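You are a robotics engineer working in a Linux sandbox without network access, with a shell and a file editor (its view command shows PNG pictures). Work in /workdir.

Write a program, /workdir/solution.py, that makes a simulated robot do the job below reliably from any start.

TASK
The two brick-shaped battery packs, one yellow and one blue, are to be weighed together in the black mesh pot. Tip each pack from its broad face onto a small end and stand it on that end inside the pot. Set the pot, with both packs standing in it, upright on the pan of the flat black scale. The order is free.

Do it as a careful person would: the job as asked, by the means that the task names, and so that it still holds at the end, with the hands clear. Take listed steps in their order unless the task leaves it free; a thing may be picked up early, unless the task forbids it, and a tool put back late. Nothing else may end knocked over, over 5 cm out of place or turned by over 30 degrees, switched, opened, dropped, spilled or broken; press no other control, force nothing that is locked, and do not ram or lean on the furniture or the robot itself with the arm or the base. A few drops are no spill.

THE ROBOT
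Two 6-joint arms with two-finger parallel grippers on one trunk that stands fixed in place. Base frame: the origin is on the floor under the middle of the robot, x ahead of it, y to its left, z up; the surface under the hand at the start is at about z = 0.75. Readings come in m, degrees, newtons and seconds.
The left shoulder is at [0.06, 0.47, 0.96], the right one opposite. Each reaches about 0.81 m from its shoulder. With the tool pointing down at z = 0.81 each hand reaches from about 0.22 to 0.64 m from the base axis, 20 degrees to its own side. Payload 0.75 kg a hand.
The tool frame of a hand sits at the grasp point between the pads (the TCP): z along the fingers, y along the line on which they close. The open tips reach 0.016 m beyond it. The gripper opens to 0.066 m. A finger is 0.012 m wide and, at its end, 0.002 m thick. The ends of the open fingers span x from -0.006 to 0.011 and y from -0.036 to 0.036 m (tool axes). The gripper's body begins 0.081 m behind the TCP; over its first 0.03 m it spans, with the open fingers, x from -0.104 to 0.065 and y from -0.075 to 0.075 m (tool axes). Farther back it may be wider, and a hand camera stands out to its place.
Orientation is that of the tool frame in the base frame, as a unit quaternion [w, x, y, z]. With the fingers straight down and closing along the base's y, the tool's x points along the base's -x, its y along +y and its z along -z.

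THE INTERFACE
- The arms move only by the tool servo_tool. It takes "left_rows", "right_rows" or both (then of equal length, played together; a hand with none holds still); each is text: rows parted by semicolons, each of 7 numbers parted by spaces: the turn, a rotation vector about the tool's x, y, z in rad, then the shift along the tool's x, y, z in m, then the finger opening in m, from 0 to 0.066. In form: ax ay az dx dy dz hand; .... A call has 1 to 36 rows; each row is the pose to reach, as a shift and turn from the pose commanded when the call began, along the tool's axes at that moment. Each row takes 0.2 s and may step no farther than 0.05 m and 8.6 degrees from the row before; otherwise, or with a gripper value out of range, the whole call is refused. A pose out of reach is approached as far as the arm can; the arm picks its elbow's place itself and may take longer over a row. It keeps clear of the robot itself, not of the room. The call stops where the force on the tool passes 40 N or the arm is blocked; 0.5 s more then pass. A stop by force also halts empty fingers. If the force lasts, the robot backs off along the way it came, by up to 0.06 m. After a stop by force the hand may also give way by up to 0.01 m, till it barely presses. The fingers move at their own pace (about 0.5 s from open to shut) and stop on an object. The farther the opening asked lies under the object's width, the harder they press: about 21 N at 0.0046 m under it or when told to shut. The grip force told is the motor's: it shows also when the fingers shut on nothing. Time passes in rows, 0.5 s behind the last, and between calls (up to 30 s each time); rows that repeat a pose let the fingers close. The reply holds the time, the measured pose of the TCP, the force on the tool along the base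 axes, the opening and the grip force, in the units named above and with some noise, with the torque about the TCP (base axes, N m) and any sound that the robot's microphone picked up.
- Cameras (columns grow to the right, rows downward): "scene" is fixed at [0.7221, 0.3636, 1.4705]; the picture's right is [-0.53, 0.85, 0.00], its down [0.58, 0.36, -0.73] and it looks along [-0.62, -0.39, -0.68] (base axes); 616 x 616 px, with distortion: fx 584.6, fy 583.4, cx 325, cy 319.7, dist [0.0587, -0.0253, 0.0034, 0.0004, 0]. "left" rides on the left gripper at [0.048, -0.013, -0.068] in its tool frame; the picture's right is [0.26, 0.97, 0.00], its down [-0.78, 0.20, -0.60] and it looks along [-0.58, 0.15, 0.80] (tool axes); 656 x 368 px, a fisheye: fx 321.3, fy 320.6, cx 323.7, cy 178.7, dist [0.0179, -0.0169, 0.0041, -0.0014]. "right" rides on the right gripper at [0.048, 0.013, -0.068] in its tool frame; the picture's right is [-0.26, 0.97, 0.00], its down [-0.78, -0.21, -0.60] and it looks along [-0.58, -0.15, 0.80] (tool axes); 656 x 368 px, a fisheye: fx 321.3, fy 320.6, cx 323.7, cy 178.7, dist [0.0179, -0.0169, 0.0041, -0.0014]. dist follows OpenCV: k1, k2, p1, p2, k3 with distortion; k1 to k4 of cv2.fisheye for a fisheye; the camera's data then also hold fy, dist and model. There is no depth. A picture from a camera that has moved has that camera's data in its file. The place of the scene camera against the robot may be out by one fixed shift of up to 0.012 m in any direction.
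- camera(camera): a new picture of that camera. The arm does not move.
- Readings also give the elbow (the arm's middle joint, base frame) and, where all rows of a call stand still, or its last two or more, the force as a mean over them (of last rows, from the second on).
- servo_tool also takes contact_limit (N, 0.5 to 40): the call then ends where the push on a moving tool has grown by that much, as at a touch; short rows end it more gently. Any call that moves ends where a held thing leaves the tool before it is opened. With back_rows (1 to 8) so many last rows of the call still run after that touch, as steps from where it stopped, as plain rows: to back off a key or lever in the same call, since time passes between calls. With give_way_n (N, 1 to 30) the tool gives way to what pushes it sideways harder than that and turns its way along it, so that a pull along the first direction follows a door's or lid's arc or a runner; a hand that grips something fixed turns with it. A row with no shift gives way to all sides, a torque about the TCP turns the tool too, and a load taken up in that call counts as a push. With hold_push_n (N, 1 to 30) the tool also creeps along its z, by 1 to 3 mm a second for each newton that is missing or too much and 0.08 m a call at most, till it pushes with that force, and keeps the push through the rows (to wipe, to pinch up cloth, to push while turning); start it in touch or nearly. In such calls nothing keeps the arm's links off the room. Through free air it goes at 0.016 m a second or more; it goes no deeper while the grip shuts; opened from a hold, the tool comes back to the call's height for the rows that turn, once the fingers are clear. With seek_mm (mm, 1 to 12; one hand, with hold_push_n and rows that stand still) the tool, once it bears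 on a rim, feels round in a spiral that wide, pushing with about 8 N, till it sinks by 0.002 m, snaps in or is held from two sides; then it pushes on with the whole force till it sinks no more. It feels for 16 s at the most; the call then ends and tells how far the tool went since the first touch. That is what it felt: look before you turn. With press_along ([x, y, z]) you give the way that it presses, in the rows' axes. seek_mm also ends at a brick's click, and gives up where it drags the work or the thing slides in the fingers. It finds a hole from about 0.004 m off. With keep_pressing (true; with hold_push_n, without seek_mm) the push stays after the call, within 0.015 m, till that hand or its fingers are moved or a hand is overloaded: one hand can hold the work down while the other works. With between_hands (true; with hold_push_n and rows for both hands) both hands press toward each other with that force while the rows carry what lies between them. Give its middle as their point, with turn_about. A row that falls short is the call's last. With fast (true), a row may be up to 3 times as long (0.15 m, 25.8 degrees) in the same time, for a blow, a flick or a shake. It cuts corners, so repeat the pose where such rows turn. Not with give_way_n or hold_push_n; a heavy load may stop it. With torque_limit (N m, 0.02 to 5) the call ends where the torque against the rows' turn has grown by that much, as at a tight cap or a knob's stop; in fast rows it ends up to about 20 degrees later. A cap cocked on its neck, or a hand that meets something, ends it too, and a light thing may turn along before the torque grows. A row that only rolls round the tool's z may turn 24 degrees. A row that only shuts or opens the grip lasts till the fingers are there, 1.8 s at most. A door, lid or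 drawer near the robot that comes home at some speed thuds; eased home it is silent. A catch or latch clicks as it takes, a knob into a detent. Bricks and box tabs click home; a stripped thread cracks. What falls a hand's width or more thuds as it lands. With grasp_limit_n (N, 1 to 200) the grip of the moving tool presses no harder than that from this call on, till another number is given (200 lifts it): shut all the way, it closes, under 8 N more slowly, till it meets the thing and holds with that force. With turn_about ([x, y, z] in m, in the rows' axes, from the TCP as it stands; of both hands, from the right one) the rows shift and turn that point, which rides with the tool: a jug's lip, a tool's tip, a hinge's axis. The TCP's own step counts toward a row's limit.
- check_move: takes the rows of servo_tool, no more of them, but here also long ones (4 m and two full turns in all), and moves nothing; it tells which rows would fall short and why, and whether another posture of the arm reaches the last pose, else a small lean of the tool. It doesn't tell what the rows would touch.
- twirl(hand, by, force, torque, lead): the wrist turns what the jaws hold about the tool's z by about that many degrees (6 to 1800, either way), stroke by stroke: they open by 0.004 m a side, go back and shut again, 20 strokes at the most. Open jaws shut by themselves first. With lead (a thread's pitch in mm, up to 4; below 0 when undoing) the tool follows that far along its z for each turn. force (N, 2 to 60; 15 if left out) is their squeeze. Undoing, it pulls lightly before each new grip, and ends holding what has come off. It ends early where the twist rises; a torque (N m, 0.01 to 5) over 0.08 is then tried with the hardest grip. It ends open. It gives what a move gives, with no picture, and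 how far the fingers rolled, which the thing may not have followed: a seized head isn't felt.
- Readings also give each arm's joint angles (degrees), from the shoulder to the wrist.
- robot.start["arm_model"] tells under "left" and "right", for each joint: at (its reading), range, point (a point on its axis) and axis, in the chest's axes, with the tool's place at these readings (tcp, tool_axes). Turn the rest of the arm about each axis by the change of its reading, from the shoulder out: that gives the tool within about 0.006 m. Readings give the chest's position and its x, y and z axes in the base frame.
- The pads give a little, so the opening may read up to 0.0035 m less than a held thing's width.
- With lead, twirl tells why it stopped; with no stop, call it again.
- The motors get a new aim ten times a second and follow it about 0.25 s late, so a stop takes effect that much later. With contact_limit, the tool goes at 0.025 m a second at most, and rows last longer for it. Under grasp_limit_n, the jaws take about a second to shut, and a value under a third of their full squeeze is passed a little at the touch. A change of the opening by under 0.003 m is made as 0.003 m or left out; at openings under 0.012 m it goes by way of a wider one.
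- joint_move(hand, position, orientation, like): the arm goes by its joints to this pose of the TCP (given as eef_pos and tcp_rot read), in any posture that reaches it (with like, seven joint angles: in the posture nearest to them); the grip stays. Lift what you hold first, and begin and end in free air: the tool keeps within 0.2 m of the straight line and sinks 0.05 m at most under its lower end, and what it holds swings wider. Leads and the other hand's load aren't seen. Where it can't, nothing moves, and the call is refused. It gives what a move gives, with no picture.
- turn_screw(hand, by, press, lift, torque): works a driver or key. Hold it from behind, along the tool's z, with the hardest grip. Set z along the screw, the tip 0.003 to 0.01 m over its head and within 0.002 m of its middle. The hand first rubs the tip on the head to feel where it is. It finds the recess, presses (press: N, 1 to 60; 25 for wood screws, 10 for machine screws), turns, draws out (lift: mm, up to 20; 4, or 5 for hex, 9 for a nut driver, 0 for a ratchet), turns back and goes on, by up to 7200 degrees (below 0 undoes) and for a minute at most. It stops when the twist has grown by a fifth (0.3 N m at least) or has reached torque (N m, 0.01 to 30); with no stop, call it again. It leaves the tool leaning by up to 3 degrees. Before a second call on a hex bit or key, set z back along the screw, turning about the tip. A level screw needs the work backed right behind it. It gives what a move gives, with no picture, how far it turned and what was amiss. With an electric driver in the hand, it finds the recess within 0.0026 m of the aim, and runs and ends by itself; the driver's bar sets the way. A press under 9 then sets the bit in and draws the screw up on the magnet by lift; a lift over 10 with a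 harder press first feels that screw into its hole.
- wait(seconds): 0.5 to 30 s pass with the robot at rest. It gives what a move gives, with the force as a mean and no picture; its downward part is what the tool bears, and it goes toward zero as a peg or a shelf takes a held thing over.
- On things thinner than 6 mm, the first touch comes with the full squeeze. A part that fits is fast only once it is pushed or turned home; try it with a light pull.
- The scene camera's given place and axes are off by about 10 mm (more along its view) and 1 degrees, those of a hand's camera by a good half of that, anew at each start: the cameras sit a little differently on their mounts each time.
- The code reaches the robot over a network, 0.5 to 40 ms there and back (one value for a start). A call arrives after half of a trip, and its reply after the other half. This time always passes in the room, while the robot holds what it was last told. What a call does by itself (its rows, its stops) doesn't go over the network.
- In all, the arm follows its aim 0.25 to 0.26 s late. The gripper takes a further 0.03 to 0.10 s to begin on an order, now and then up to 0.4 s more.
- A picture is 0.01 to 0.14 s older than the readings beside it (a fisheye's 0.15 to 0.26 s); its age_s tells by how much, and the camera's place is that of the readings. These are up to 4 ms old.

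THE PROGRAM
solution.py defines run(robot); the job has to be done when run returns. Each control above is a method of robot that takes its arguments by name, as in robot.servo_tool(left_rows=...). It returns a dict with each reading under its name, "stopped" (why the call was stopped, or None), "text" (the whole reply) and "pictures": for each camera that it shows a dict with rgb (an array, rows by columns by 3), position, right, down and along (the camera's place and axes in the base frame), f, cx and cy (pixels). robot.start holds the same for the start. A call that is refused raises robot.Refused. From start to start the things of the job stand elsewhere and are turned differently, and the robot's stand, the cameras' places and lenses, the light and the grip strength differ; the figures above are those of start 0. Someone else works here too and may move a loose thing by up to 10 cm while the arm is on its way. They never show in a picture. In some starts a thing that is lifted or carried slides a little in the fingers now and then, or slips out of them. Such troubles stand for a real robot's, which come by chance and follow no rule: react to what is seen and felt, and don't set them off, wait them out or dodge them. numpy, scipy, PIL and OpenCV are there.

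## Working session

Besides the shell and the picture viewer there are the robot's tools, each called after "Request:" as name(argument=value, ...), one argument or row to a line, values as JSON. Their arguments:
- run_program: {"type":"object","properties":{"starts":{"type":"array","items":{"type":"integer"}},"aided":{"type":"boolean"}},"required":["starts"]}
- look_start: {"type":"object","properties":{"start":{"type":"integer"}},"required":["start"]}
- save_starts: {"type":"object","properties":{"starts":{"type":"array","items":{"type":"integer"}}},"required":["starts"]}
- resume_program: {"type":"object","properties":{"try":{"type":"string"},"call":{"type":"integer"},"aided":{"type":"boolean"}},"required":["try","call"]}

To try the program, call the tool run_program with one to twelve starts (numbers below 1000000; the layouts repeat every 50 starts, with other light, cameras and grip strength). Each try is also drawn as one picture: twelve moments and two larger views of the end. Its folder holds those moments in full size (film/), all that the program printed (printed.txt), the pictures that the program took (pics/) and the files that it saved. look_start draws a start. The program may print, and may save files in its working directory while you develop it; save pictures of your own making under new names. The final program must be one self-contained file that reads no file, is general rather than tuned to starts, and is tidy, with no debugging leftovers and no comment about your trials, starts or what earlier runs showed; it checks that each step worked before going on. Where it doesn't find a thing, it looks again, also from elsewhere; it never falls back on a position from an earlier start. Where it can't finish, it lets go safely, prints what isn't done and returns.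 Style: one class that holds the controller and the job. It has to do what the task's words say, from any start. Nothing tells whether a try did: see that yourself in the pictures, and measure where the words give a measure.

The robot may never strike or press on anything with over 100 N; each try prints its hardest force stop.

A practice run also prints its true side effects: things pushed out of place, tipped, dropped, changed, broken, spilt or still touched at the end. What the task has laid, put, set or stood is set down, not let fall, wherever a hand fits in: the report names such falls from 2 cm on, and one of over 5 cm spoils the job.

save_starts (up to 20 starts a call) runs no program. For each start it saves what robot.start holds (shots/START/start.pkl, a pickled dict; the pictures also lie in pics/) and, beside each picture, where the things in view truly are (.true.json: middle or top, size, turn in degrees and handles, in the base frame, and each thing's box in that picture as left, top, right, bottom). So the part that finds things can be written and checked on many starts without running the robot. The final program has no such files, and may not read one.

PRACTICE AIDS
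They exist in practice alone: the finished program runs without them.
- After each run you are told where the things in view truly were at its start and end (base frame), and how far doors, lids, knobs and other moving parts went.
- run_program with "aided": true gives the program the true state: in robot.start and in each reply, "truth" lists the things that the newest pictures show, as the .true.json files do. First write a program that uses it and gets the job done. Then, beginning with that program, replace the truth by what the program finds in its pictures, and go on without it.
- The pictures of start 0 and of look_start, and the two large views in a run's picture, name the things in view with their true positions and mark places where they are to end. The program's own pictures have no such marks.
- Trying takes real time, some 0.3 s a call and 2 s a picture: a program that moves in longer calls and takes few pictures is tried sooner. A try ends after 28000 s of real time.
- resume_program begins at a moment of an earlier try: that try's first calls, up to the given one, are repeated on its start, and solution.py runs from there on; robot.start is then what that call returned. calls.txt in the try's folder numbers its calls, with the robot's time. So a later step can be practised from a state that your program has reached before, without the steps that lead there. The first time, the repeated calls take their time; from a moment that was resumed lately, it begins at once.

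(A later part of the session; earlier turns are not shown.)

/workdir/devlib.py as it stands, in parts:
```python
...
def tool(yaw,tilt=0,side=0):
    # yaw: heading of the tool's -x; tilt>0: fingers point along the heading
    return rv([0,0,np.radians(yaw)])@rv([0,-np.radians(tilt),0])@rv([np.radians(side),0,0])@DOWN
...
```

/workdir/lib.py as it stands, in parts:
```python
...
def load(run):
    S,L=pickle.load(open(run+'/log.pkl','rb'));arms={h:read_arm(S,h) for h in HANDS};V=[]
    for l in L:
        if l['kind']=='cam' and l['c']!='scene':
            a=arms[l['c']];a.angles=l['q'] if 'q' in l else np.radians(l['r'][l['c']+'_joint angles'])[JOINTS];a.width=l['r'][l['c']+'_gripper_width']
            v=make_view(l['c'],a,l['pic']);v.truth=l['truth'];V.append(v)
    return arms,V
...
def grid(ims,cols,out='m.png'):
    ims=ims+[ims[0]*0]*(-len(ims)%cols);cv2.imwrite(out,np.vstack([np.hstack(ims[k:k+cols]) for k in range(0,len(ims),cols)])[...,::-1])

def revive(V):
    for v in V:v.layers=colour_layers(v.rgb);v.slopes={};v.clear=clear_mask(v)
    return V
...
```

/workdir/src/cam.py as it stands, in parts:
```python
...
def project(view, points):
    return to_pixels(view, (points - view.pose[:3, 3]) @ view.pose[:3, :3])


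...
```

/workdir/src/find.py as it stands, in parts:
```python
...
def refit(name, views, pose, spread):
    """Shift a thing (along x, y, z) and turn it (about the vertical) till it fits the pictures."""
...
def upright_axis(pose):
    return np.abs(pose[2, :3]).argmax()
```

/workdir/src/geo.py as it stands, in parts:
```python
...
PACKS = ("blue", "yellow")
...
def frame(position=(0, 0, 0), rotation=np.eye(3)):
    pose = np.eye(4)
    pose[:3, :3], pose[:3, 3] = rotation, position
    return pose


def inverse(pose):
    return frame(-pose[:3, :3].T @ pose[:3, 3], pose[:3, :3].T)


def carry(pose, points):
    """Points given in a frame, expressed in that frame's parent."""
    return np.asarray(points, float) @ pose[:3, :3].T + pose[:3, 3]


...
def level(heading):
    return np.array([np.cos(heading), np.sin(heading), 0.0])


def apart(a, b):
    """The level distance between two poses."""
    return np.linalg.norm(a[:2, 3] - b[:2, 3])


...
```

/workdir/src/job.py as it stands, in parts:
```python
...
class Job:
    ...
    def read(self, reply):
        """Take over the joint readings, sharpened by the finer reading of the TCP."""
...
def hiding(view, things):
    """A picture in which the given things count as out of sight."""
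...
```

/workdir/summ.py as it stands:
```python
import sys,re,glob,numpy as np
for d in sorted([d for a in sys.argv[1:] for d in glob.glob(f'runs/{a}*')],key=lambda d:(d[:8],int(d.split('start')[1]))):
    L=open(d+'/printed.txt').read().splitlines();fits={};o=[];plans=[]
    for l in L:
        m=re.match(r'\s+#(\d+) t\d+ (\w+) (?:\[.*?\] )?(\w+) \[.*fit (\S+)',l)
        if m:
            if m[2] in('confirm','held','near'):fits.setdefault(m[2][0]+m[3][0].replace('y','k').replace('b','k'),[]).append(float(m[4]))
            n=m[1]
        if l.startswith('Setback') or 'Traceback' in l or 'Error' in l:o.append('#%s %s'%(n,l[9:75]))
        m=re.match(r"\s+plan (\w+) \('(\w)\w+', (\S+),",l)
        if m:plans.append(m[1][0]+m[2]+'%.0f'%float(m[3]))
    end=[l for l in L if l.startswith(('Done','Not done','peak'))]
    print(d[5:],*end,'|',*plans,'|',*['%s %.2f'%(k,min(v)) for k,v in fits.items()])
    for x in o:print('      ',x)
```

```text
truly, at the start (base frame, m): yellow battery pack middle [0.364, -0.439, 0.76], turned -129.0 degrees; pen pot top [0.245, 0.12, 0.754], turned -71.0 degrees; blue battery pack middle [0.415, 0.324, 0.76], turned -70.0 degrees; pen pot middle [0.245, 0.12, 0.799], turned -71.0 degrees; parts scale pan top [0.368, -0.12, 0.768], turned -90.0 degrees; parts scale middle [0.35, -0.12, 0.759], turned -90.0 degrees; parts scale tare button middle [0.264, -0.175, 0.769], slid to -0.0 (shut 0.0, open 0.002); orange propeller middle [0.523, -0.023, 0.753], turned 13.0 degrees; orange propeller middle [0.505, 0.025, 0.753], turned -62.0 degrees; brushless motor middle [0.499, 0.168, 0.762], turned -70.0 degrees; brushless motor middle [0.512, 0.119, 0.762], turned -25.0 degrees; usb stick middle [0.593, -0.005, 0.754], turned -75.0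 degrees; brushless motor middle [0.531, 0.074, 0.762], turned -170.0 degrees; brushless motor middle [0.549, 0.166, 0.762], turned 60.0 degrees; throttle dial middle [0.682, -0.226, 0.787], turned to 0.0 degrees (shut 0.0, open 180.0); alcohol spray trigger middle [0.754, -0.015, 0.93], turned to -0.0 degrees (shut 0.0, open 20.0)
truly, at the end (base frame, m): yellow battery pack middle [0.364, -0.439, 0.76], turned -129.0 degrees; pen pot top [0.369, -0.119, 0.772], turned -125.0 degrees; blue battery pack middle [0.266, 0.05, 0.785], turned -147.0 degrees; pen pot middle [0.369, -0.119, 0.817], turned -125.0 degrees; parts scale pan top [0.368, -0.12, 0.768], turned -90.0 degrees; parts scale middle [0.35, -0.12, 0.759], turned -90.0 degrees; parts scale tare button middle [0.264, -0.175, 0.769], slid to -0.0 (shut 0.0, open 0.002); orange propeller middle [0.505, 0.025, 0.753], turned -62.0 degrees; brushless motor middle [0.512, 0.119, 0.762], turned -25.0 degrees; brushless motor middle [0.499, 0.168, 0.762], turned -70.0 degrees; vented cover middle [0.369, 0.67, 0.796], turned -90.0 degrees; orange propeller middle [0.523, -0.023, 0.753], turned 13.0 degrees; brushless motor middle [0.531, 0.074, 0.762], turned -170.0 degrees; drone frame middle [0.365, 0.687, 0.78], turned -90.0 degrees; brushless motor middle [0.549, 0.166, 0.762], turned 60.0 degrees; usb stick middle [0.593, -0.005, 0.754], turned -75.0 degrees
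truly, parts that move: parts scale tare button slides from 0 (shut) to 2 (open) mm: -0 at the start, -0 to -0 on the way, -0 at the end; throttle dial turns from 0 (shut) to 180 (open) degrees: 0 at the start, 0 to 0 on the way, 0 at the end; alcohol spray trigger turns from 0 (shut) to 20 (open) degrees: -0 at the start, -0 to -0 on the way, -0 at the end; mouse menu button slides from 0 (shut) to 1 (open) mm: -0 at the start, -0 to -0 on the way, -0 at the end; keypad enter key slides from 0 (shut) to 1 (open) mm: -0 at the start, -0 to -0 on the way, -0 at the end; printer door turns from 0 (shut) to 115 (open) degrees: 0 at the start, 0 to 0 on the way, 0 at the end; keypad point key slides from 0 (shut) to 1 (open) mm: -0 at the start, -0 to -0 on the way, -0 at the end; keypad zero key slides from 0 (shut) to 1 (open) mm: -0 at the start, -0 to -0 on the way, -0 at the end
                                                                                                                                                                                                                                                                                                                                                                                                                                                                                                                                                                                                                                                                                                                                                                                                                                                                                                                                                                                                                                                                                                                                                                                                                                                                                                                                                                                                                                                                                                                                                                   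                                                                                                                                                                                                                                                                                                                                                                                                                                                                                                                                                                                                                                                                                                                                                                                                                                                                                                                                                                                                                               .

start 24: the program ran to its end; ended at 408 s after 208 calls; force stops 0; side effects: none; picture: runs/019_start24/film.png
truly, at the start (base frame, m): yellow battery pack middle [0.461, -0.34, 0.76], turned 123.0 degrees; pen pot top [0.406, 0.032, 0.754], turned -9.0 degrees; blue battery pack middle [0.426, 0.213, 0.76], turned 101.0 degrees; pen pot middle [0.406, 0.032, 0.799], turned -9.0 degrees; parts scale pan top [0.418, -0.12, 0.768], turned -90.0 degrees; parts scale tare button middle [0.314, -0.175, 0.769], slid to -0.0 (shut 0.0, open 0.002); parts scale middle [0.4, -0.12, 0.759], turned -90.0 degrees; brushless motor middle [0.562, 0.119, 0.762], turned -25.0 degrees; orange propeller middle [0.555, 0.025, 0.753], turned -62.0 degrees; brushless motor middle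 [0.549, 0.168, 0.762], turned -70.0 degrees; brushless motor middle [0.581, 0.074, 0.762], turned -170.0 degrees; orange propeller middle [0.573, -0.023, 0.753], turned 13.0 degrees; brushless motor middle [0.599, 0.166, 0.762], turned 60.0 degrees; usb stick middle [0.643, -0.005, 0.754], turned -75.0 degrees; steel parts dish middle [0.688, 0.1, 0.771], turned -90.0 degrees; insulating tape middle [0.682, 0.275, 0.759], turned -90.0 degrees
truly, at the end (base frame, m): yellow battery pack middle [0.407, -0.112, 0.807], turned -102.0 degrees; pen pot top [0.419, -0.125, 0.772], turned -25.0 degrees; blue battery pack middle [0.433, -0.138, 0.807], turned -101.0 degrees; pen pot middle [0.419, -0.125, 0.817], turned -25.0 degrees; parts scale pan top [0.418, -0.12, 0.768], turned -90.0 degrees; parts scale tare button middle [0.314, -0.175, 0.769], slid to -0.0 (shut 0.0, open 0.002); parts scale middle [0.4, -0.12, 0.759], turned -90.0 degrees; brushless motor middle [0.549, 0.168, 0.762], turned -70.0 degrees
truly, parts that move: parts scale tare button slides from 0 (shut) to 2 (open) mm: -0 at the start, -0 to -0 on the way, -0 at the end; keypad enter key slides from 0 (shut) to 1 (open) mm: -0 at the start, -0 to -0 on the way, -0 at the end; mouse menu button slides from 0 (shut) to 1 (open) mm: -0 at the start, -0 to -0 on the way, -0 at the end; throttle dial turns from 0 (shut) to 180 (open) degrees: 0 at the start, 0 to 0 on the way, 0 at the end; printer door turns from 0 (shut) to 115 (open) degrees: 0 at the start, 0 to 0 on the way, 0 at the end; keypad point key slides from 0 (shut) to 1 (open) mm: -0 at the start, -0 to -0 on the way, -0 at the end; keypad zero key slides from 0 (shut) to 1 (open) mm: -0 at the start, -0 to -0 on the way, -0 at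 the end; right arrow key slides from 0 (shut) to 1 (open) mm: -0 at the start, -0 to -0 on the way, -0 at the end
                                                                                                                                                                                                                                                                                                                                                                                                                                                                                                                                                                                                                                                                                                                                                                                                                                                                                                                                                                                                                                                                                                                                                                                                                                                                                                                                                                                                                                                                                                                                                                                                                                                                                                                                                                                                                                                                                                                                                                                                                                                                                                                                                                                                                                                                                                                                                                             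                                                                                                                                                                                                                     .

start 25: the program ran to its end; ended at 425 s after 206 calls; force stops 0; side effects: none; picture: runs/019_start25/film.png
truly, at the start (base frame, m): yellow battery pack middle [0.321, -0.302, 0.76], turned -44.0 degrees; pen pot top [0.367, 0.143, 0.754], turned 107.0 degrees; blue battery pack middle [0.397, 0.359, 0.76], turned -58.0 degrees; pen pot middle [0.367, 0.143, 0.799], turned 107.0 degrees; parts scale pan top [0.368, -0.12, 0.768], turned -90.0 degrees; parts scale middle [0.35, -0.12, 0.759], turned -90.0 degrees; parts scale tare button middle [0.264, -0.175, 0.769], slid to -0.0 (shut 0.0, open 0.002); brushless motor middle [0.498, 0.168, 0.762], turned -70.0 degrees; brushless motor middle [0.512, 0.119, 0.762], turned -25.0 degrees; brushless motor middle [0.549, 0.166, 0.762], turned 60.0 degrees; brushless motor middle [0.531, 0.074, 0.762], turned -170.0 degrees; orange propeller middle [0.505, 0.025, 0.753], turned -62.0 degrees; orange propeller middle [0.523, -0.023, 0.753], turned 13.0 degrees; usb stick middle [0.593, -0.005, 0.754], turned -75.0 degrees; steel parts dish middle [0.638, 0.1, 0.771], turned -90.0 degrees; insulating tape middle [0.632, 0.275, 0.759], turned -90.0 degrees
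truly, at the end (base frame, m): yellow battery pack middle [0.383, -0.126, 0.807], turned 176.0 degrees; pen pot top [0.37, -0.116, 0.772], turned 66.0 degrees; blue battery pack middle [0.355, -0.106, 0.807], turned 176.0 degrees; pen pot middle [0.37, -0.116, 0.817], turned 66.0 degrees; parts scale pan top [0.368, -0.12, 0.768], turned -90.0 degrees; parts scale tare button middle [0.264, -0.175, 0.769], slid to -0.0 (shut 0.0, open 0.002); parts scale middle [0.35, -0.12, 0.759], turned -90.0 degrees; brushless motor middle [0.498, 0.168, 0.762], turned -70.0 degrees; brushless motor middle [0.549, 0.166, 0.762], turned 60.0 degrees; insulating tape middle [0.632, 0.275, 0.759], turned -90.0 degrees
truly, parts that move: parts scale tare button slides from 0 (shut) to 2 (open) mm: -0 at the start, -0 to -0 on the way, -0 at the end; keypad enter key slides from 0 (shut) to 1 (open) mm: -0 at the start, -0 to -0 on the way, -0 at the end; mouse menu button slides from 0 (shut) to 1 (open) mm: -0 at the start, -0 to -0 on the way, -0 at the end; mouse main button slides from 0 (shut) to 1 (open) mm: -0 at the start, -0 to -0 on the way, -0 at the end; throttle dial turns from 0 (shut) to 180 (open) degrees: 0 at the start, 0 to 0 on the way, 0 at the end; printer door turns from 0 (shut) to 115 (open) degrees: 0 at the start, 0 to 0 on the way, 0 at the end; alcohol spray trigger turns from 0 (shut) to 20 (open) degrees: -0 at the start, -0 to -0 on the way, -0 at the end; keypad point key slides from 0 (shut) to 1 (open) mm: -0 at the start, -0 to -0 on the way, -0 at the end
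                                                                                                                                                                                                                                                                                                                                                                                                                                                                                                                                                                                                                                                                                                                                                                                                                                                                                                                                                                                                                                                                                                                                                                                                                                                                                                                                                                                                                                                                                                                                                                                                                                                                                                                                                                                                                                                                                                                                                                                                                                                                                                                                                                                                                                                                                                                                                                                                                                                                                                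                                                                                                  .

start 26: the program ran to its end; ended at 493 s after 243 calls; force stops 0; side effects: none; picture: runs/019_start26/film.png
truly, at the start (base frame, m): yellow battery pack middle [0.358, -0.401, 0.76], turned -15.0 degrees; pen pot top [0.235, 0.064, 0.754], turned 170.0 degrees; blue battery pack middle [0.418, 0.181, 0.76], turned 124.0 degrees; pen pot middle [0.235, 0.064, 0.799], turned 170.0 degrees; parts scale pan top [0.368, -0.12, 0.768], turned -90.0 degrees; parts scale tare button middle [0.264, -0.175, 0.769], slid to -0.0 (shut 0.0, open 0.002); parts scale middle [0.35, -0.12, 0.759], turned -90.0 degrees; brushless motor middle [0.512, 0.119, 0.762], turned -25.0 degrees; brushless motor middle [0.499, 0.168, 0.762], turned -70.0 degrees; orange propeller middle [0.505, 0.025, 0.753], turned -62.0 degrees; brushless motor middle [0.531, 0.074, 0.762], turned -170.0 degrees; brushless motor middle [0.549, 0.166, 0.762], turned 60.0 degrees; orange propeller middle [0.523, -0.023, 0.753], turned 13.0 degrees; usb stick middle [0.593, -0.005, 0.754], turned -75.0 degrees; steel parts dish middle [0.638, 0.1, 0.771], turned -90.0 degrees; throttle dial middle [0.682, -0.226, 0.787], turned to 0.0 degrees (shut 0.0, open 180.0)
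truly, at the end (base frame, m): yellow battery pack middle [0.444, -0.409, 0.76], turned 102.0 degrees; pen pot top [0.364, -0.119, 0.772], turned 145.0 degrees; blue battery pack middle [0.352, -0.108, 0.807], turned -13.0 degrees; pen pot middle [0.364, -0.119, 0.817], turned 145.0 degrees; parts scale pan top [0.368, -0.12, 0.768], turned -90.0 degrees; vented cover middle [0.369, 0.67, 0.796], turned -90.0 degrees; drone frame middle [0.365, 0.687, 0.78], turned -90.0 degrees; parts scale tare button middle [0.264, -0.175, 0.769], slid to -0.0 (shut 0.0, open 0.002); parts scale middle [0.35, -0.12, 0.759], turned -90.0 degrees; brushless motor middle [0.499, 0.168, 0.762], turned -70.0 degrees; brushless motor middle [0.549, 0.166, 0.762], turned 60.0 degrees; brushless motor middle [0.512, 0.119, 0.762], turned -25.0 degrees
truly, parts that move: parts scale tare button slides from 0 (shut) to 2 (open) mm: -0 at the start, -0 to -0 on the way, -0 at the end; throttle dial turns from 0 (shut) to 180 (open) degrees: 0 at the start, 0 to 0 on the way, 0 at the end; keypad enter key slides from 0 (shut) to 1 (open) mm: -0 at the start, -0 to -0 on the way, -0 at the end; mouse menu button slides from 0 (shut) to 1 (open) mm: -0 at the start, -0 to -0 on the way, -0 at the end; printer door turns from 0 (shut) to 115 (open) degrees: 0 at the start, 0 to 0 on the way, 0 at the end; alcohol spray trigger turns from 0 (shut) to 20 (open) degrees: -0 at the start, -0 to -0 on the way, -0 at the end; keypad point key slides from 0 (shut) to 1 (open) mm: -0 at the start, -0 to -0 on the way, -0 at the end; keypad zero key slides from 0 (shut) to 1 (open) mm: -0 at the start, -0 to -0 on the way, -0 at the end
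                                                                                                                                                                                                                                                                                                                                                                                                                                                                                                                                                                                                                                                                                                                                                                                                                                                                                                                                                                                                                                                                                                                                                                                                                                                                                                                                                                                                                                                                                                                                                                                                                                                                                                                                                                                                                                                                                                                                                                                                                                                                                                                                                                                                                                                                                                                                                                                                                                                                                                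                                                                                                  .
```

```bash
cd /workdir && python summ.py 019; grep -v "^ *\.\?$" runs/019_start23/printed.txt | cut -c1-190 | sed -n 22,60p; echo; grep -v "^ *\.\?$" runs/019_start26/printed.txt | cut -c1-190 | tail -42
```

```text
019_start14 Done. peak MB 366 | pl4 pr1 bl4 br3 yr0 yr1 yr1 yr1 | cp 0.68 np 0.72 hp 0.61 cs 0.71 ck 0.58 nk 0.69 hk 0.60
       #206 stopped in row 5 (right hand): the held thing left the tool; the c
019_start16 Done. peak MB 372 | pr2 pr1 bl2 br1 yr3 yr0 | cp 0.26 np 0.68 hp 0.69 cs 0.60 ck 0.59 nk 0.63 hk 0.67
       #86 the pot has been moved
019_start21 Done. peak MB 360 | pr1 pr0 bl2 br1 yr2 yr0 | cp 0.24 np 0.57 hp 0.57 cs 0.45 ck 0.55 nk 0.66 hk 0.56
019_start22 Done. peak MB 356 | pr2 bl2 br0 yr2 yr1 yr0 | cp 0.65 np 0.56 hp 0.56 cs 0.50 ck 0.58 nk 0.64 hk 0.60
019_start23 Not done: the blue is not in its place; the yellow is not in its place. peak MB 366 | pr1 bl2 bl2 bl2 br1 br2 | cp 0.65 np 0.64 hp 0.53 cs 0.44 ck 0.15 nk 0.61 hk 0.62
       #109 the blue has been moved
       #113 stopped in row 6 (left hand): the held thing left the tool; the co
       #144 stopped in row 6 (right hand): the held thing left the tool; the c
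       #156 stopped in row 5 (right hand): the held thing left the tool; the c
       #156 a pose is out of reach
       #156 a pose is out of reach
       #156 a pose is out of reach
       #156 a pose is out of reach
       #156 a pose is out of reach
       #156 a pose is out of reach
       #156 a pose is out of reach
       #156 a pose is out of reach
       #156 a pose is out of reach
       #156 a pose is out of reach
       #156 a pose is out of reach
       #156 a pose is out of reach
019_start24 Done. peak MB 357 | pr1 bl2 bl2 br0 yr1 yr0 | cp 0.69 np 0.65 hp 0.55 cs 0.46 ck 0.64 nk 0.67 hk 0.61
       #107 stopped in row 7 (left hand): the held thing left the tool; the co
019_start25 Done. peak MB 359 | pl2 pr0 bl2 br0 yr1 yr0 | cp 0.66 np 0.68 hp 0.64 cs 0.65 ck 0.59 nk 0.66 hk 0.58
019_start26 Not done: the yellow is not in its place. peak MB 355 | pr0 bl8 bl0 bl2 br1 br1 yr1 yr1 yr1 yr1 yr1 yr1 yr1 yr1 yr1 yr1 yr1 yr1 yr1 | cp 0.67 np 0.71 hp 0.71 cs 0.51 ck 0.31 nk 0.61 hk 0.41
       #140 stopped in row 5 (right hand): the held thing left the tool; the c
       #198 the yellow isn't where it was
       #202 the yellow isn't where it was
       #206 the yellow isn't where it was
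       #210 the yellow isn't where it was
       #214 the yellow isn't where it was
       #218 the yellow isn't where it was
       #222 the yellow isn't where it was
       #226 the yellow isn't where it was
       #230 the yellow isn't where it was
       #234 the yellow isn't where it was
       #238 the yellow isn't where it was
       #242 the yellow isn't where it was
   set 0.005 [-0.74 -0.16  3.02] 0.0023
   set 0.008 [-1.71 -2.29  3.56] 0.0023
      TRUE 104 pen [ 369 -119  817] moved [ -1   3 -27] tilt 0
  #104 t196 confirm pot [ 364 -121  769] up 2 fit 0.70 err [-4.6 -2.3  1.4] tilt 0
  #104 t196 confirm scale [ 345 -121  767] up 2 fit 0.44 err [-4.1 -1.9 -0.2] tilt 0
  #106 t200 confirm scale [ 345 -122  767] up 2 fit 0.79 err [-4.3 -2.7 -0.9] tilt 0
   plan blue ('left', 2.04, array([0.27, 0.05, 0.75]), 220, 68)
      TRUE 109 blue [436 408 760] moved [21 84  0] tilt 0
  #109 t210 confirm blue [420 333 760] up 2 fit 0.15 err [-15.3 -74.6   0.3] tilt 0
  #109 t210 find [0.53 0.34] blue [438 403 759] up 2 fit 0.65 err [ 2.1 -4.4 -0. ] tilt 0
Setback: the blue has been moved
   plan blue ('left', 1.85, array([0.27, 0.05, 0.75]), 220, 60)
  #111 t213 confirm blue [438 403 760] up 2 fit 0.70 err [ 2.5 -4.6  0.7] tilt 0
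  #113 t215 near blue [438 403 758] up 2 fit 0.72 err [ 2.6 -4.  -1.1] tilt 0
   home [0.1 1.3 0.3] [ 0.4 -0.2 -0.2]
   gripped 0.0251
   text osition: [0.0001, 0.0001, 0.9599] chest axes: [[1.0, 0.0, 0.0], [0.0, 1.0, 0.0], [0.0, 0.0, 1.0]] stopped in row 6 (left hand): the held thing left the tool; the commanded pose is no
Setback: stopped in row 6 (left hand): the held thing left the tool; the commanded pose is now the measured one
      TRUE 121 blue [435 392 760] moved [ -1 -16   0] tilt 0
  #121 t230 confirm blue [415 352 759] up 2 fit 0.18 err [-19.8 -39.6  -0.8] tilt 0
  #121 t230 find [0.58 0.33] blue [436 388 761] up 2 fit 0.68 err [ 1.1 -3.9  1. ] tilt 0
   plan blue ('left', 1.81, array([0.27, 0.05, 0.75]), 220, 60)
  #123 t234 confirm blue [436 387 760] up 2 fit 0.71 err [ 1.7 -4.2  0.8] tilt 0
  #125 t237 near blue [436 388 758] up 2 fit 0.72 err [ 1.6 -3.7 -1.1] tilt 0
   home [-1.7  1.1 -2.1] [ 0.3 -0.7  1.7] [0.4 0.4 0.2]
   gripped 0.0251
      TRUE 130 blue [269  53 806] moved [-166 -339   46] tilt 97
  #130 t248 nominal blue [270  51 807] up 0 fit 0.00 err [ 1.  -1.4  1.8] tilt 97
   slide blue [ 1.13 -0.45  3.5 ] [ 0.05 -1.37 -0.41] 0.62 [0.3]
  #130 t248 held blue [267  50 804] up 0 fit 0.62 err [-1.5 -2.7 -1.1] tilt 97
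   home [-1.4 -0.1  0.1] [-0.1 -0.2 -0.3]
   set 0.002 [-2.34  0.4   0.96] 0.0251
   set 0.005 [-1.75  1.1   1.  ] 0.0251
      TRUE 138 blue [271  46 785] moved [  2  -7 -21] tilt 90
  #138 t263 confirm blue [268  43 784] up 0 fit 0.74 err [-2.2 -2.1 -0.9] tilt 90
   plan blue ('right', 0.84, array([ 0.35, -0.11,  0.77]), -41, -14)
  #142 t278 confirm blue [268  46 786] up 0 fit 0.74 err [-2.9  0.6  1.6] tilt 90
  #144 t281 near blue [268  44 783] up 0 fit 0.68 err [-2.2 -1.8 -1.3] tilt 90
   home [-0.1 -0.3  0.9] [-0.1 -0.2 -0.2]

  #204 t400 confirm yellow [ 443 -406  759] up 2 fit 0.67 err [-0.7  2.8 -0.8] tilt 180
   plan yellow ('right', 0.8, array([ 0.46, -0.39,  0.75]), 280, 60)
  #206 t405 confirm yellow [ 443 -405  759] up 2 fit 0.54 err [-1.   3.3 -0.6] tilt 180
Setback: the yellow isn't where it was
  #208 t409 confirm yellow [ 443 -406  759] up 2 fit 0.66 err [-0.7  2.2 -0.8] tilt 180
   plan yellow ('right', 0.8, array([ 0.46, -0.39,  0.75]), 280, 60)
  #210 t414 confirm yellow [ 443 -406  760] up 2 fit 0.52 err [-0.8  2.9  0.2] tilt 180
Setback: the yellow isn't where it was
  #212 t418 confirm yellow [ 443 -406  759] up 2 fit 0.67 err [-0.6  2.6 -0.7] tilt 180
   plan yellow ('right', 0.8, array([ 0.46, -0.39,  0.75]), 280, 60)
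  #214 t423 confirm yellow [ 443 -406  759] up 2 fit 0.53 err [-0.9  2.9 -0.8] tilt 180
Setback: the yellow isn't where it was
  #216 t428 confirm yellow [ 443 -406  759] up 2 fit 0.67 err [-0.6  2.4 -0.9] tilt 180
   plan yellow ('right', 0.8, array([ 0.46, -0.39,  0.75]), 280, 60)
  #218 t432 confirm yellow [ 442 -403  760] up 2 fit 0.53 err [-1.4  5.4  0. ] tilt 180
Setback: the yellow isn't where it was
  #220 t437 confirm yellow [ 443 -406  759] up 2 fit 0.68 err [-0.7  2.5 -0.8] tilt 180
   plan yellow ('right', 0.8, array([ 0.46, -0.39,  0.75]), 280, 60)
  #222 t441 confirm yellow [ 442 -405  759] up 2 fit 0.53 err [-1.1  3.2 -0.6] tilt 180
Setback: the yellow isn't where it was
  #224 t446 confirm yellow [ 443 -406  759] up 2 fit 0.68 err [-0.5  2.7 -0.7] tilt 180
   plan yellow ('right', 0.8, array([ 0.46, -0.39,  0.75]), 280, 60)
  #226 t450 confirm yellow [ 442 -403  760] up 2 fit 0.54 err [-1.1  5.3  0.2] tilt 180
Setback: the yellow isn't where it was
  #228 t455 confirm yellow [ 443 -407  759] up 2 fit 0.66 err [-1.  2. -0.] tilt 180
   plan yellow ('right', 0.8, array([ 0.46, -0.39,  0.75]), 280, 60)
  #230 t460 confirm yellow [ 442 -405  760] up 2 fit 0.52 err [-1.   3.5  0.3] tilt 180
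Setback: the yellow isn't where it was
  #232 t464 confirm yellow [ 443 -406  759] up 2 fit 0.67 err [-0.8  2.2 -0.2] tilt 180
   plan yellow ('right', 0.8, array([ 0.46, -0.39,  0.75]), 280, 60)
  #234 t469 confirm yellow [ 443 -405  759] up 2 fit 0.52 err [-1.   3.3 -0.8] tilt 180
Setback: the yellow isn't where it was
  #236 t473 confirm yellow [ 443 -406  759] up 2 fit 0.67 err [-0.9  2.3 -0.4] tilt 180
   plan yellow ('right', 0.8, array([ 0.46, -0.39,  0.75]), 280, 60)
  #238 t478 confirm yellow [ 443 -405  758] up 2 fit 0.53 err [-0.7  3.1 -1.1] tilt 180
Setback: the yellow isn't where it was
  #240 t482 confirm yellow [ 443 -406  759] up 2 fit 0.66 err [-0.6  2.7 -1. ] tilt 180
   plan yellow ('right', 0.8, array([ 0.46, -0.39,  0.75]), 280, 60)
  #242 t487 confirm yellow [ 443 -405  758] up 2 fit 0.52 err [-0.7  3.2 -1.4] tilt 180
Setback: the yellow isn't where it was
Not done: the yellow is not in its place.
peak MB 355
```

```bash
cd /workdir && grep -v "^ *\.\?$" runs/019_start26/printed.txt | cut -c1-190 | grep -n "yellow\|home\|set \|grip\|text" | tail -75 | head -42; python - <<'EOF'
import os,sys
os.environ['PARTS']='geo cam cal find job'
exec(open('lib.py').read())
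arms,V,things,moves,cl=pickle.load(open('runs/019_start26/job.pkl','rb'))
vs=[v for v in V if 176<=v.n<=206]
print([v.n for v in vs])
ims=[cv2.resize(v.rgb,(492,276)) for v in vs[:9]]
grid(ims,3)
arms,V,things,moves,cl=pickle.load(open('runs/019_start23/job.pkl','rb'))
for m in moves[-4:]:print(m[0],m[1]['right_eef_pos'],m[1]['right_joint angles'],m[1]['right_gripper_width'])
print(np.degrees(arms['right'].limits),np.degrees(arms['right'].offsets))
EOF
```

```text
52:   set 0.005 [-1.2   1.24  1.54] 0.0251
58:   home [-0.9  0.3  2.1] [-0.4  0.4  0.4] [ 0.5 -0.1 -0. ]
59:   gripped 0.0191
60:   text  position: [0.0002, 0.0, 0.9599] chest axes: [[1.0, 0.0, 0.0], [0.0, 1.0, 0.0], [0.0, 0.0, 1.0]] stopped in row 5 (right hand): the held thing left the tool; the commanded pose is no
67:   home [ 0.6 -0.8 -1.7] [-0.  -0.4 -0. ]
68:   gripped 0.0191
74:   home [ 0.6  0.2 -1.4] [ 0.1  0.1 -0.2]
77:   home [-0.5 -0.7 -3.2] [-0.1  0.3  0.4] [-0.5  0.1 -0. ]
78:   home [-0.1 -1.2 -2.5] [ 0.1 -0.2  0.6] [-0.3  0.3 -0.1]
79:   home [ 0.2 -1.4 -3.2] [-0.7 -0.8 -0. ] [-0.4  0.3 -0.1]
80:   set 0.002 [ 0.21 -1.12 -2.21] 0.0191
85:   plan yellow ('right', 0.99, array([ 0.44, -0.39,  0.75]), 280, 60)
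86:  #175 t340 confirm yellow [ 364 -400  758] up 2 fit 0.63 err [ 6.7  0.1 -1.6] tilt 0
87:  #177 t342 near yellow [ 363 -400  757] up 2 fit 0.61 err [ 5.8  0.3 -2.2] tilt 0
88:   home [ 1.  -2.1  0.8] [ 0.9 -0.8  1.1] [-0.1 -0.3 -0.3]
89:   gripped 0.0251
90:      TRUE 182 yellow [ 450 -408  794] moved [92 -7 34] tilt 121
91:  #182 t354 nominal yellow [ 439 -388  809] up 0 fit 0.00 err [-10.5  19.3  15.3] tilt 121
92:   slide yellow [11.82  0.25 11.86] [-0.23 -2.69  0.85] 0.41 [0.2]
93:  #182 t354 held yellow [ 440 -393  792] up 0 fit 0.41 err [-9.2 14.9 -1.2] tilt 121
94:   home [-3.  -6.2 -6.1] [-4.2 -6.9 -4.1] [-3.6 -5.5 -4.1] [-2.4 -3.2 -3.8] [-2.7  0.7 -1.9]
95:   set 0.002 [1.89 7.68 9.63] 0.0252
96:   set 0.005 [ 0.55 -2.21  1.64] 0.0252
97:      TRUE 194 yellow [ 444 -409  760] moved [ -6  -1 -34] tilt 180
98:  #194 t374 confirm yellow [ 448 -393  783] up 0 fit 0.31 err [ 4.2 15.2 23.4] tilt 180
99:  #196 t379 confirm yellow [ 429 -392  782] up 0 fit 0.35 err [-14.1  16.5  22.7] tilt 180
100:  #196 t379 find [0.46 0.29] yellow [ 443 -406  761] up 2 fit 0.60 err [-0.4  2.4  1. ] tilt 180
101:   plan yellow ('right', 0.8, array([ 0.46, -0.39,  0.75]), 280, 60)
102:  #198 t387 confirm yellow [ 443 -405  759] up 2 fit 0.53 err [-1.   3.1 -0.7] tilt 180
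103:Setback: the yellow isn't where it was
104:  #200 t391 confirm yellow [ 443 -406  759] up 2 fit 0.68 err [-0.8  2.5 -0.9] tilt 180
105:   plan yellow ('right', 0.8, array([ 0.46, -0.39,  0.75]), 280, 60)
106:  #202 t396 confirm yellow [ 442 -403  759] up 2 fit 0.51 err [-1.5  5.7 -0.2] tilt 180
107:Setback: the yellow isn't where it was
108:  #204 t400 confirm yellow [ 443 -406  759] up 2 fit 0.67 err [-0.7  2.8 -0.8] tilt 180
109:   plan yellow ('right', 0.8, array([ 0.46, -0.39,  0.75]), 280, 60)
110:  #206 t405 confirm yellow [ 443 -405  759] up 2 fit 0.54 err [-1.   3.3 -0.6] tilt 180
111:Setback: the yellow isn't where it was
112:  #208 t409 confirm yellow [ 443 -406  759] up 2 fit 0.66 err [-0.7  2.2 -0.8] tilt 180
113:   plan yellow ('right', 0.8, array([ 0.46, -0.39,  0.75]), 280, 60)
114:  #210 t414 confirm yellow [ 443 -406  760] up 2 fit 0.52 err [-0.8  2.9  0.2] tilt 180
115:Setback: the yellow isn't where it was
[177, 182, 194, 196, 198, 200, 202, 204, 206]
160 [0.2595, 0.061, 0.8776] [73.0, 50.8, 0.0, 44.8, -10.2, 85.2, -55.0] 0.0
161 [0.2596, 0.061, 0.8754] [73.0, 50.8, 0.0, 45.2, -10.2, 84.7, -55.0] 0.006
162 [0.2558, 0.0612, 0.8887] [73.3, 50.4, 0.0, 43.4, -10.1, 87.3, -55.3] 0.006
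163 [0.2538, 0.064, 0.9085] [73.5, 50.1, 0.0, 40.1, -10.0, 90.2, -55.7] 0.006
[[-175.  175.]
 [-104.   70.]
 [   2.  178.]
 [-175.  175.]
 [-105.  126.]
 [-175.  175.]] [-0.24  0.06  0.4  -1.49  2.04  0.16]
```

View /workdir/m.png

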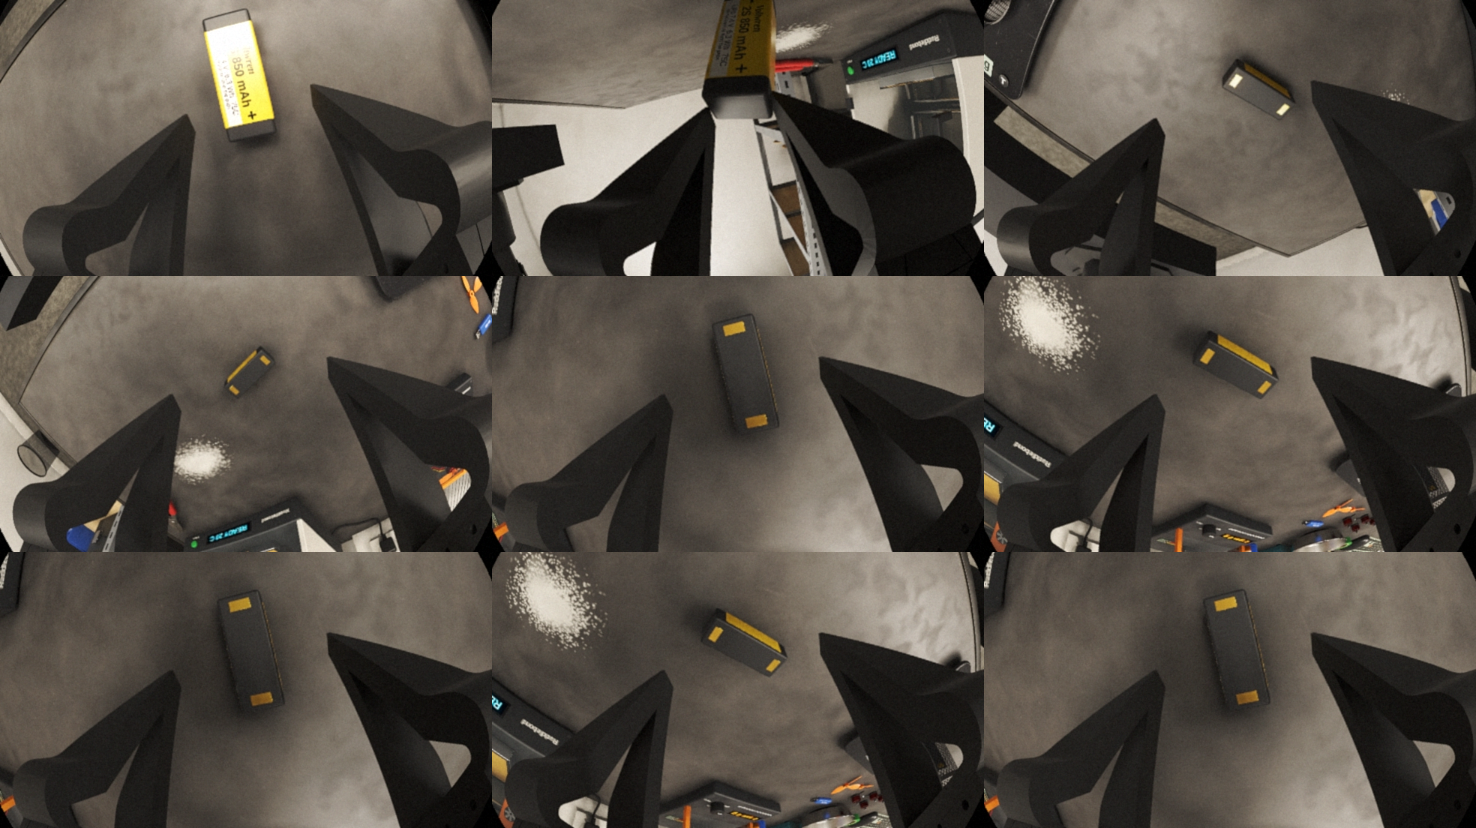

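```bash
cd /workdir && cat e13.py; cat > e16.py <<'EOF'
import os,sys
os.environ['PARTS']='geo cam cal find job'
exec(open('lib.py').read())
from multiprocessing import Pool
def one(d):
    arms,V,things,moves,cl=pickle.load(open(d+'/job.pkl','rb'));out=[]
    byn={v.n:v for v in V};rng=np.random.default_rng(0)
    for tag,name,pose,fit,ns in things[:60]:
        if tag not in('confirm','near') or name=='scale' or fit<.5:continue
        v=revive([byn[ns[0]]])[0]
        if hasattr(v,'held') or (name!='pot' and pose[2,3]>.795):continue
        for dist in(.02,.035,.07):
            q=frame(level(rng.uniform(0,6.3))*dist)@pose
            g=refit(name,[v],q,[0.01,0.01,0.003] if name=='pot' else [0.008, 0.008, 0.004, 0.4])
            out.append((name=='pot',dist,fit,g.fit,apart(g.pose,pose)))
    for v in V:
        if hasattr(v,'over'):
            revive([v]);w=hiding(v,{v.heldname:SimpleNamespace(pose=v.tool@v.held)});p=[t for t in things if t[1]=='pot' and t[4][0]<v.n][-1][2]
            f=refit('pot',[w],p,[.01,.01,.003]);q=frame(level(rng.uniform(0,6.3))*.06)@p
            out.append((2,0,f.fit,refit('pot',[w],q,[.01,.01,.003]).fit,apart(f.pose,p)))
    return out
if __name__=='__main__':
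    R=np.array(sum(Pool(2).map(one,[d for d in glob.glob('runs/01[79]*')]),[]),float)
    for pot in(0,1):
        for dist in(.02,.035,.07):
            a=R[(R[:,0]==pot)&(R[:,1]==dist)];b=a[a[:,4]>.004]
            print(pot,dist,len(a),len(b),'true',np.percentile(a[:,2],[0,5,50]),'false',np.percentile(b[:,3],[50,90,97,100]))
    print(R[R[:,0]==2][:,2:]*[1,1,1000])
EOF
python e16.py
```

```text
os_=__import__('os');os_.environ['PARTS']='geo cam cal find job'
exec(open('lib.py').read())
import io,contextlib
R={};ims=[]
for run in sorted(d for a in sys.argv[1:] for d in glob.glob(f'runs/{a}*')):
    arms,V,T,M,C=pickle.load(open(f'{run}/job.pkl','rb'));V={v.n:v for v in V}
    for i,(tag,name,pose,fit,ns) in enumerate(T):
        if tag=='nominal':
            v=revive([V[ns[0]]])[0];tt=[t for t in v.truth if t['name']==FULL[name] and 'centre' in t]
            if not tt:continue
            with contextlib.redirect_stdout(io.StringIO()):h,hf=refit_held(name,v,v.held)
            tt=tt[0];hp=v.tool@h;c=(0,0,.049*(name=='pot'))
            kind='pot' if name=='pot' else 'top' if abs(v.tool[2,2])>.8 else 'tip'
            tl=lambda p:np.degrees(np.arccos(np.clip(p[2,2],-1,1)));d=inverse(v.held)@h
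            if np.linalg.norm(d[:3,3])>.006:print(run[5:],v.n,kind,(carry(pose,c)-tt['centre'])*1000,(carry(hp,c)-tt['centre'])*1000,'gauge',(T[0][2][:3,3]-true_pose(V[T[0][4][0]],'scale')[:3,3])*1000,'%.2f'%hf)
            R.setdefault(kind,[]).append([abs(tl(pose)-tt['tilt']),abs(tl(hp)-tt['tilt']),(carry(pose,c)-tt['centre'])[2]*1000,(carry(hp,c)-tt['centre'])[2]*1000,np.linalg.norm(turn_vector(d[:3,:3]))/DEG,np.linalg.norm(d[:3,3])*1000,hf])
for k,r in R.items():r=np.array(r);print(k,len(r),'mean',np.abs(r).mean(0),' max ',np.abs(r).max(0),'minfit %.2f'%r[:,-1].min())
0 0.02 162 136 true [0.51 0.54 0.72] false [0.41 0.57 0.63 0.79]
0 0.035 162 162 true [0.51 0.54 0.72] false [0.3  0.44 0.54 0.69]
0 0.07 162 162 true [0.51 0.54 0.72] false [0.26 0.34 0.4  0.48]
1 0.02 88 17 true [0.51 0.65 0.71] false [0.54 0.6  0.66 0.71]
1 0.035 88 86 true [0.51 0.65 0.71] false [0.35 0.4  0.43 0.49]
1 0.07 88 88 true [0.51 0.65 0.71] false [0.34 0.42 0.44 0.46]
[[0.58 0.29 0.7 ]
 [0.55 0.25 1.05]
 [0.63 0.3  0.73]
 [0.6  0.25 1.84]
 [0.57 0.35 3.77]
 [0.61 0.3  0.72]
 [0.66 0.3  2.21]
 [0.58 0.3  1.6 ]
 [0.59 0.28 1.06]
 [0.58 0.26 0.62]
 [0.63 0.31 2.23]
 [0.6  0.34 1.89]
 [0.62 0.29 1.69]]
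```

```bash
cd /workdir && python - <<'EOF'
import os,sys
os.environ['PARTS']='geo cam cal find job'
exec(open('lib.py').read())
def unwrap(v,pose,face):
    s=1 if face==1 else -1
    x,y=np.meshgrid(np.arange(-.04,.04,.0002),np.arange(-.016,.016,.0002))
    P=np.stack([x,y,np.full_like(x,s*.01)],-1);u=project(v,carry(pose,P)).astype(np.float32)
    im=cv2.remap(np.uint8((v.rgb/255)**.6*255),u,None,cv2.INTER_CUBIC)
    for k in range(0,400,25):im[:5,k]=(255,0,0)
    for k in range(5,160,25):im[k,:5]=(255,0,0)
    return im
ims=[]
for d in sorted(glob.glob('runs/019*'))+sorted(glob.glob('runs/018*')):
    arms,V,things,moves,cl=pickle.load(open(d+'/job.pkl','rb'));byn={v.n:v for v in V};seen=set()
    for tag,name,pose,fit,ns in things:
        if tag in('confirm','near') and name in PACKS and fit>.5 and pose[2,3]<.79:
            v=byn[ns[0]];eye=carry(inverse(pose),v.pose[:3,3]);f=1 if eye[2]>0 else 3
            if abs(eye[2])/np.linalg.norm(eye)<.6:continue
            im=unwrap(v,pose,f)
            if im[50:110,150:250].mean()<110 and (name,upright_axis(pose)) not in seen:ims.append(im);seen.add((name,upright_axis(pose)))
print(len(ims));grid(ims[:9],3)
EOF
```

```text
1
```

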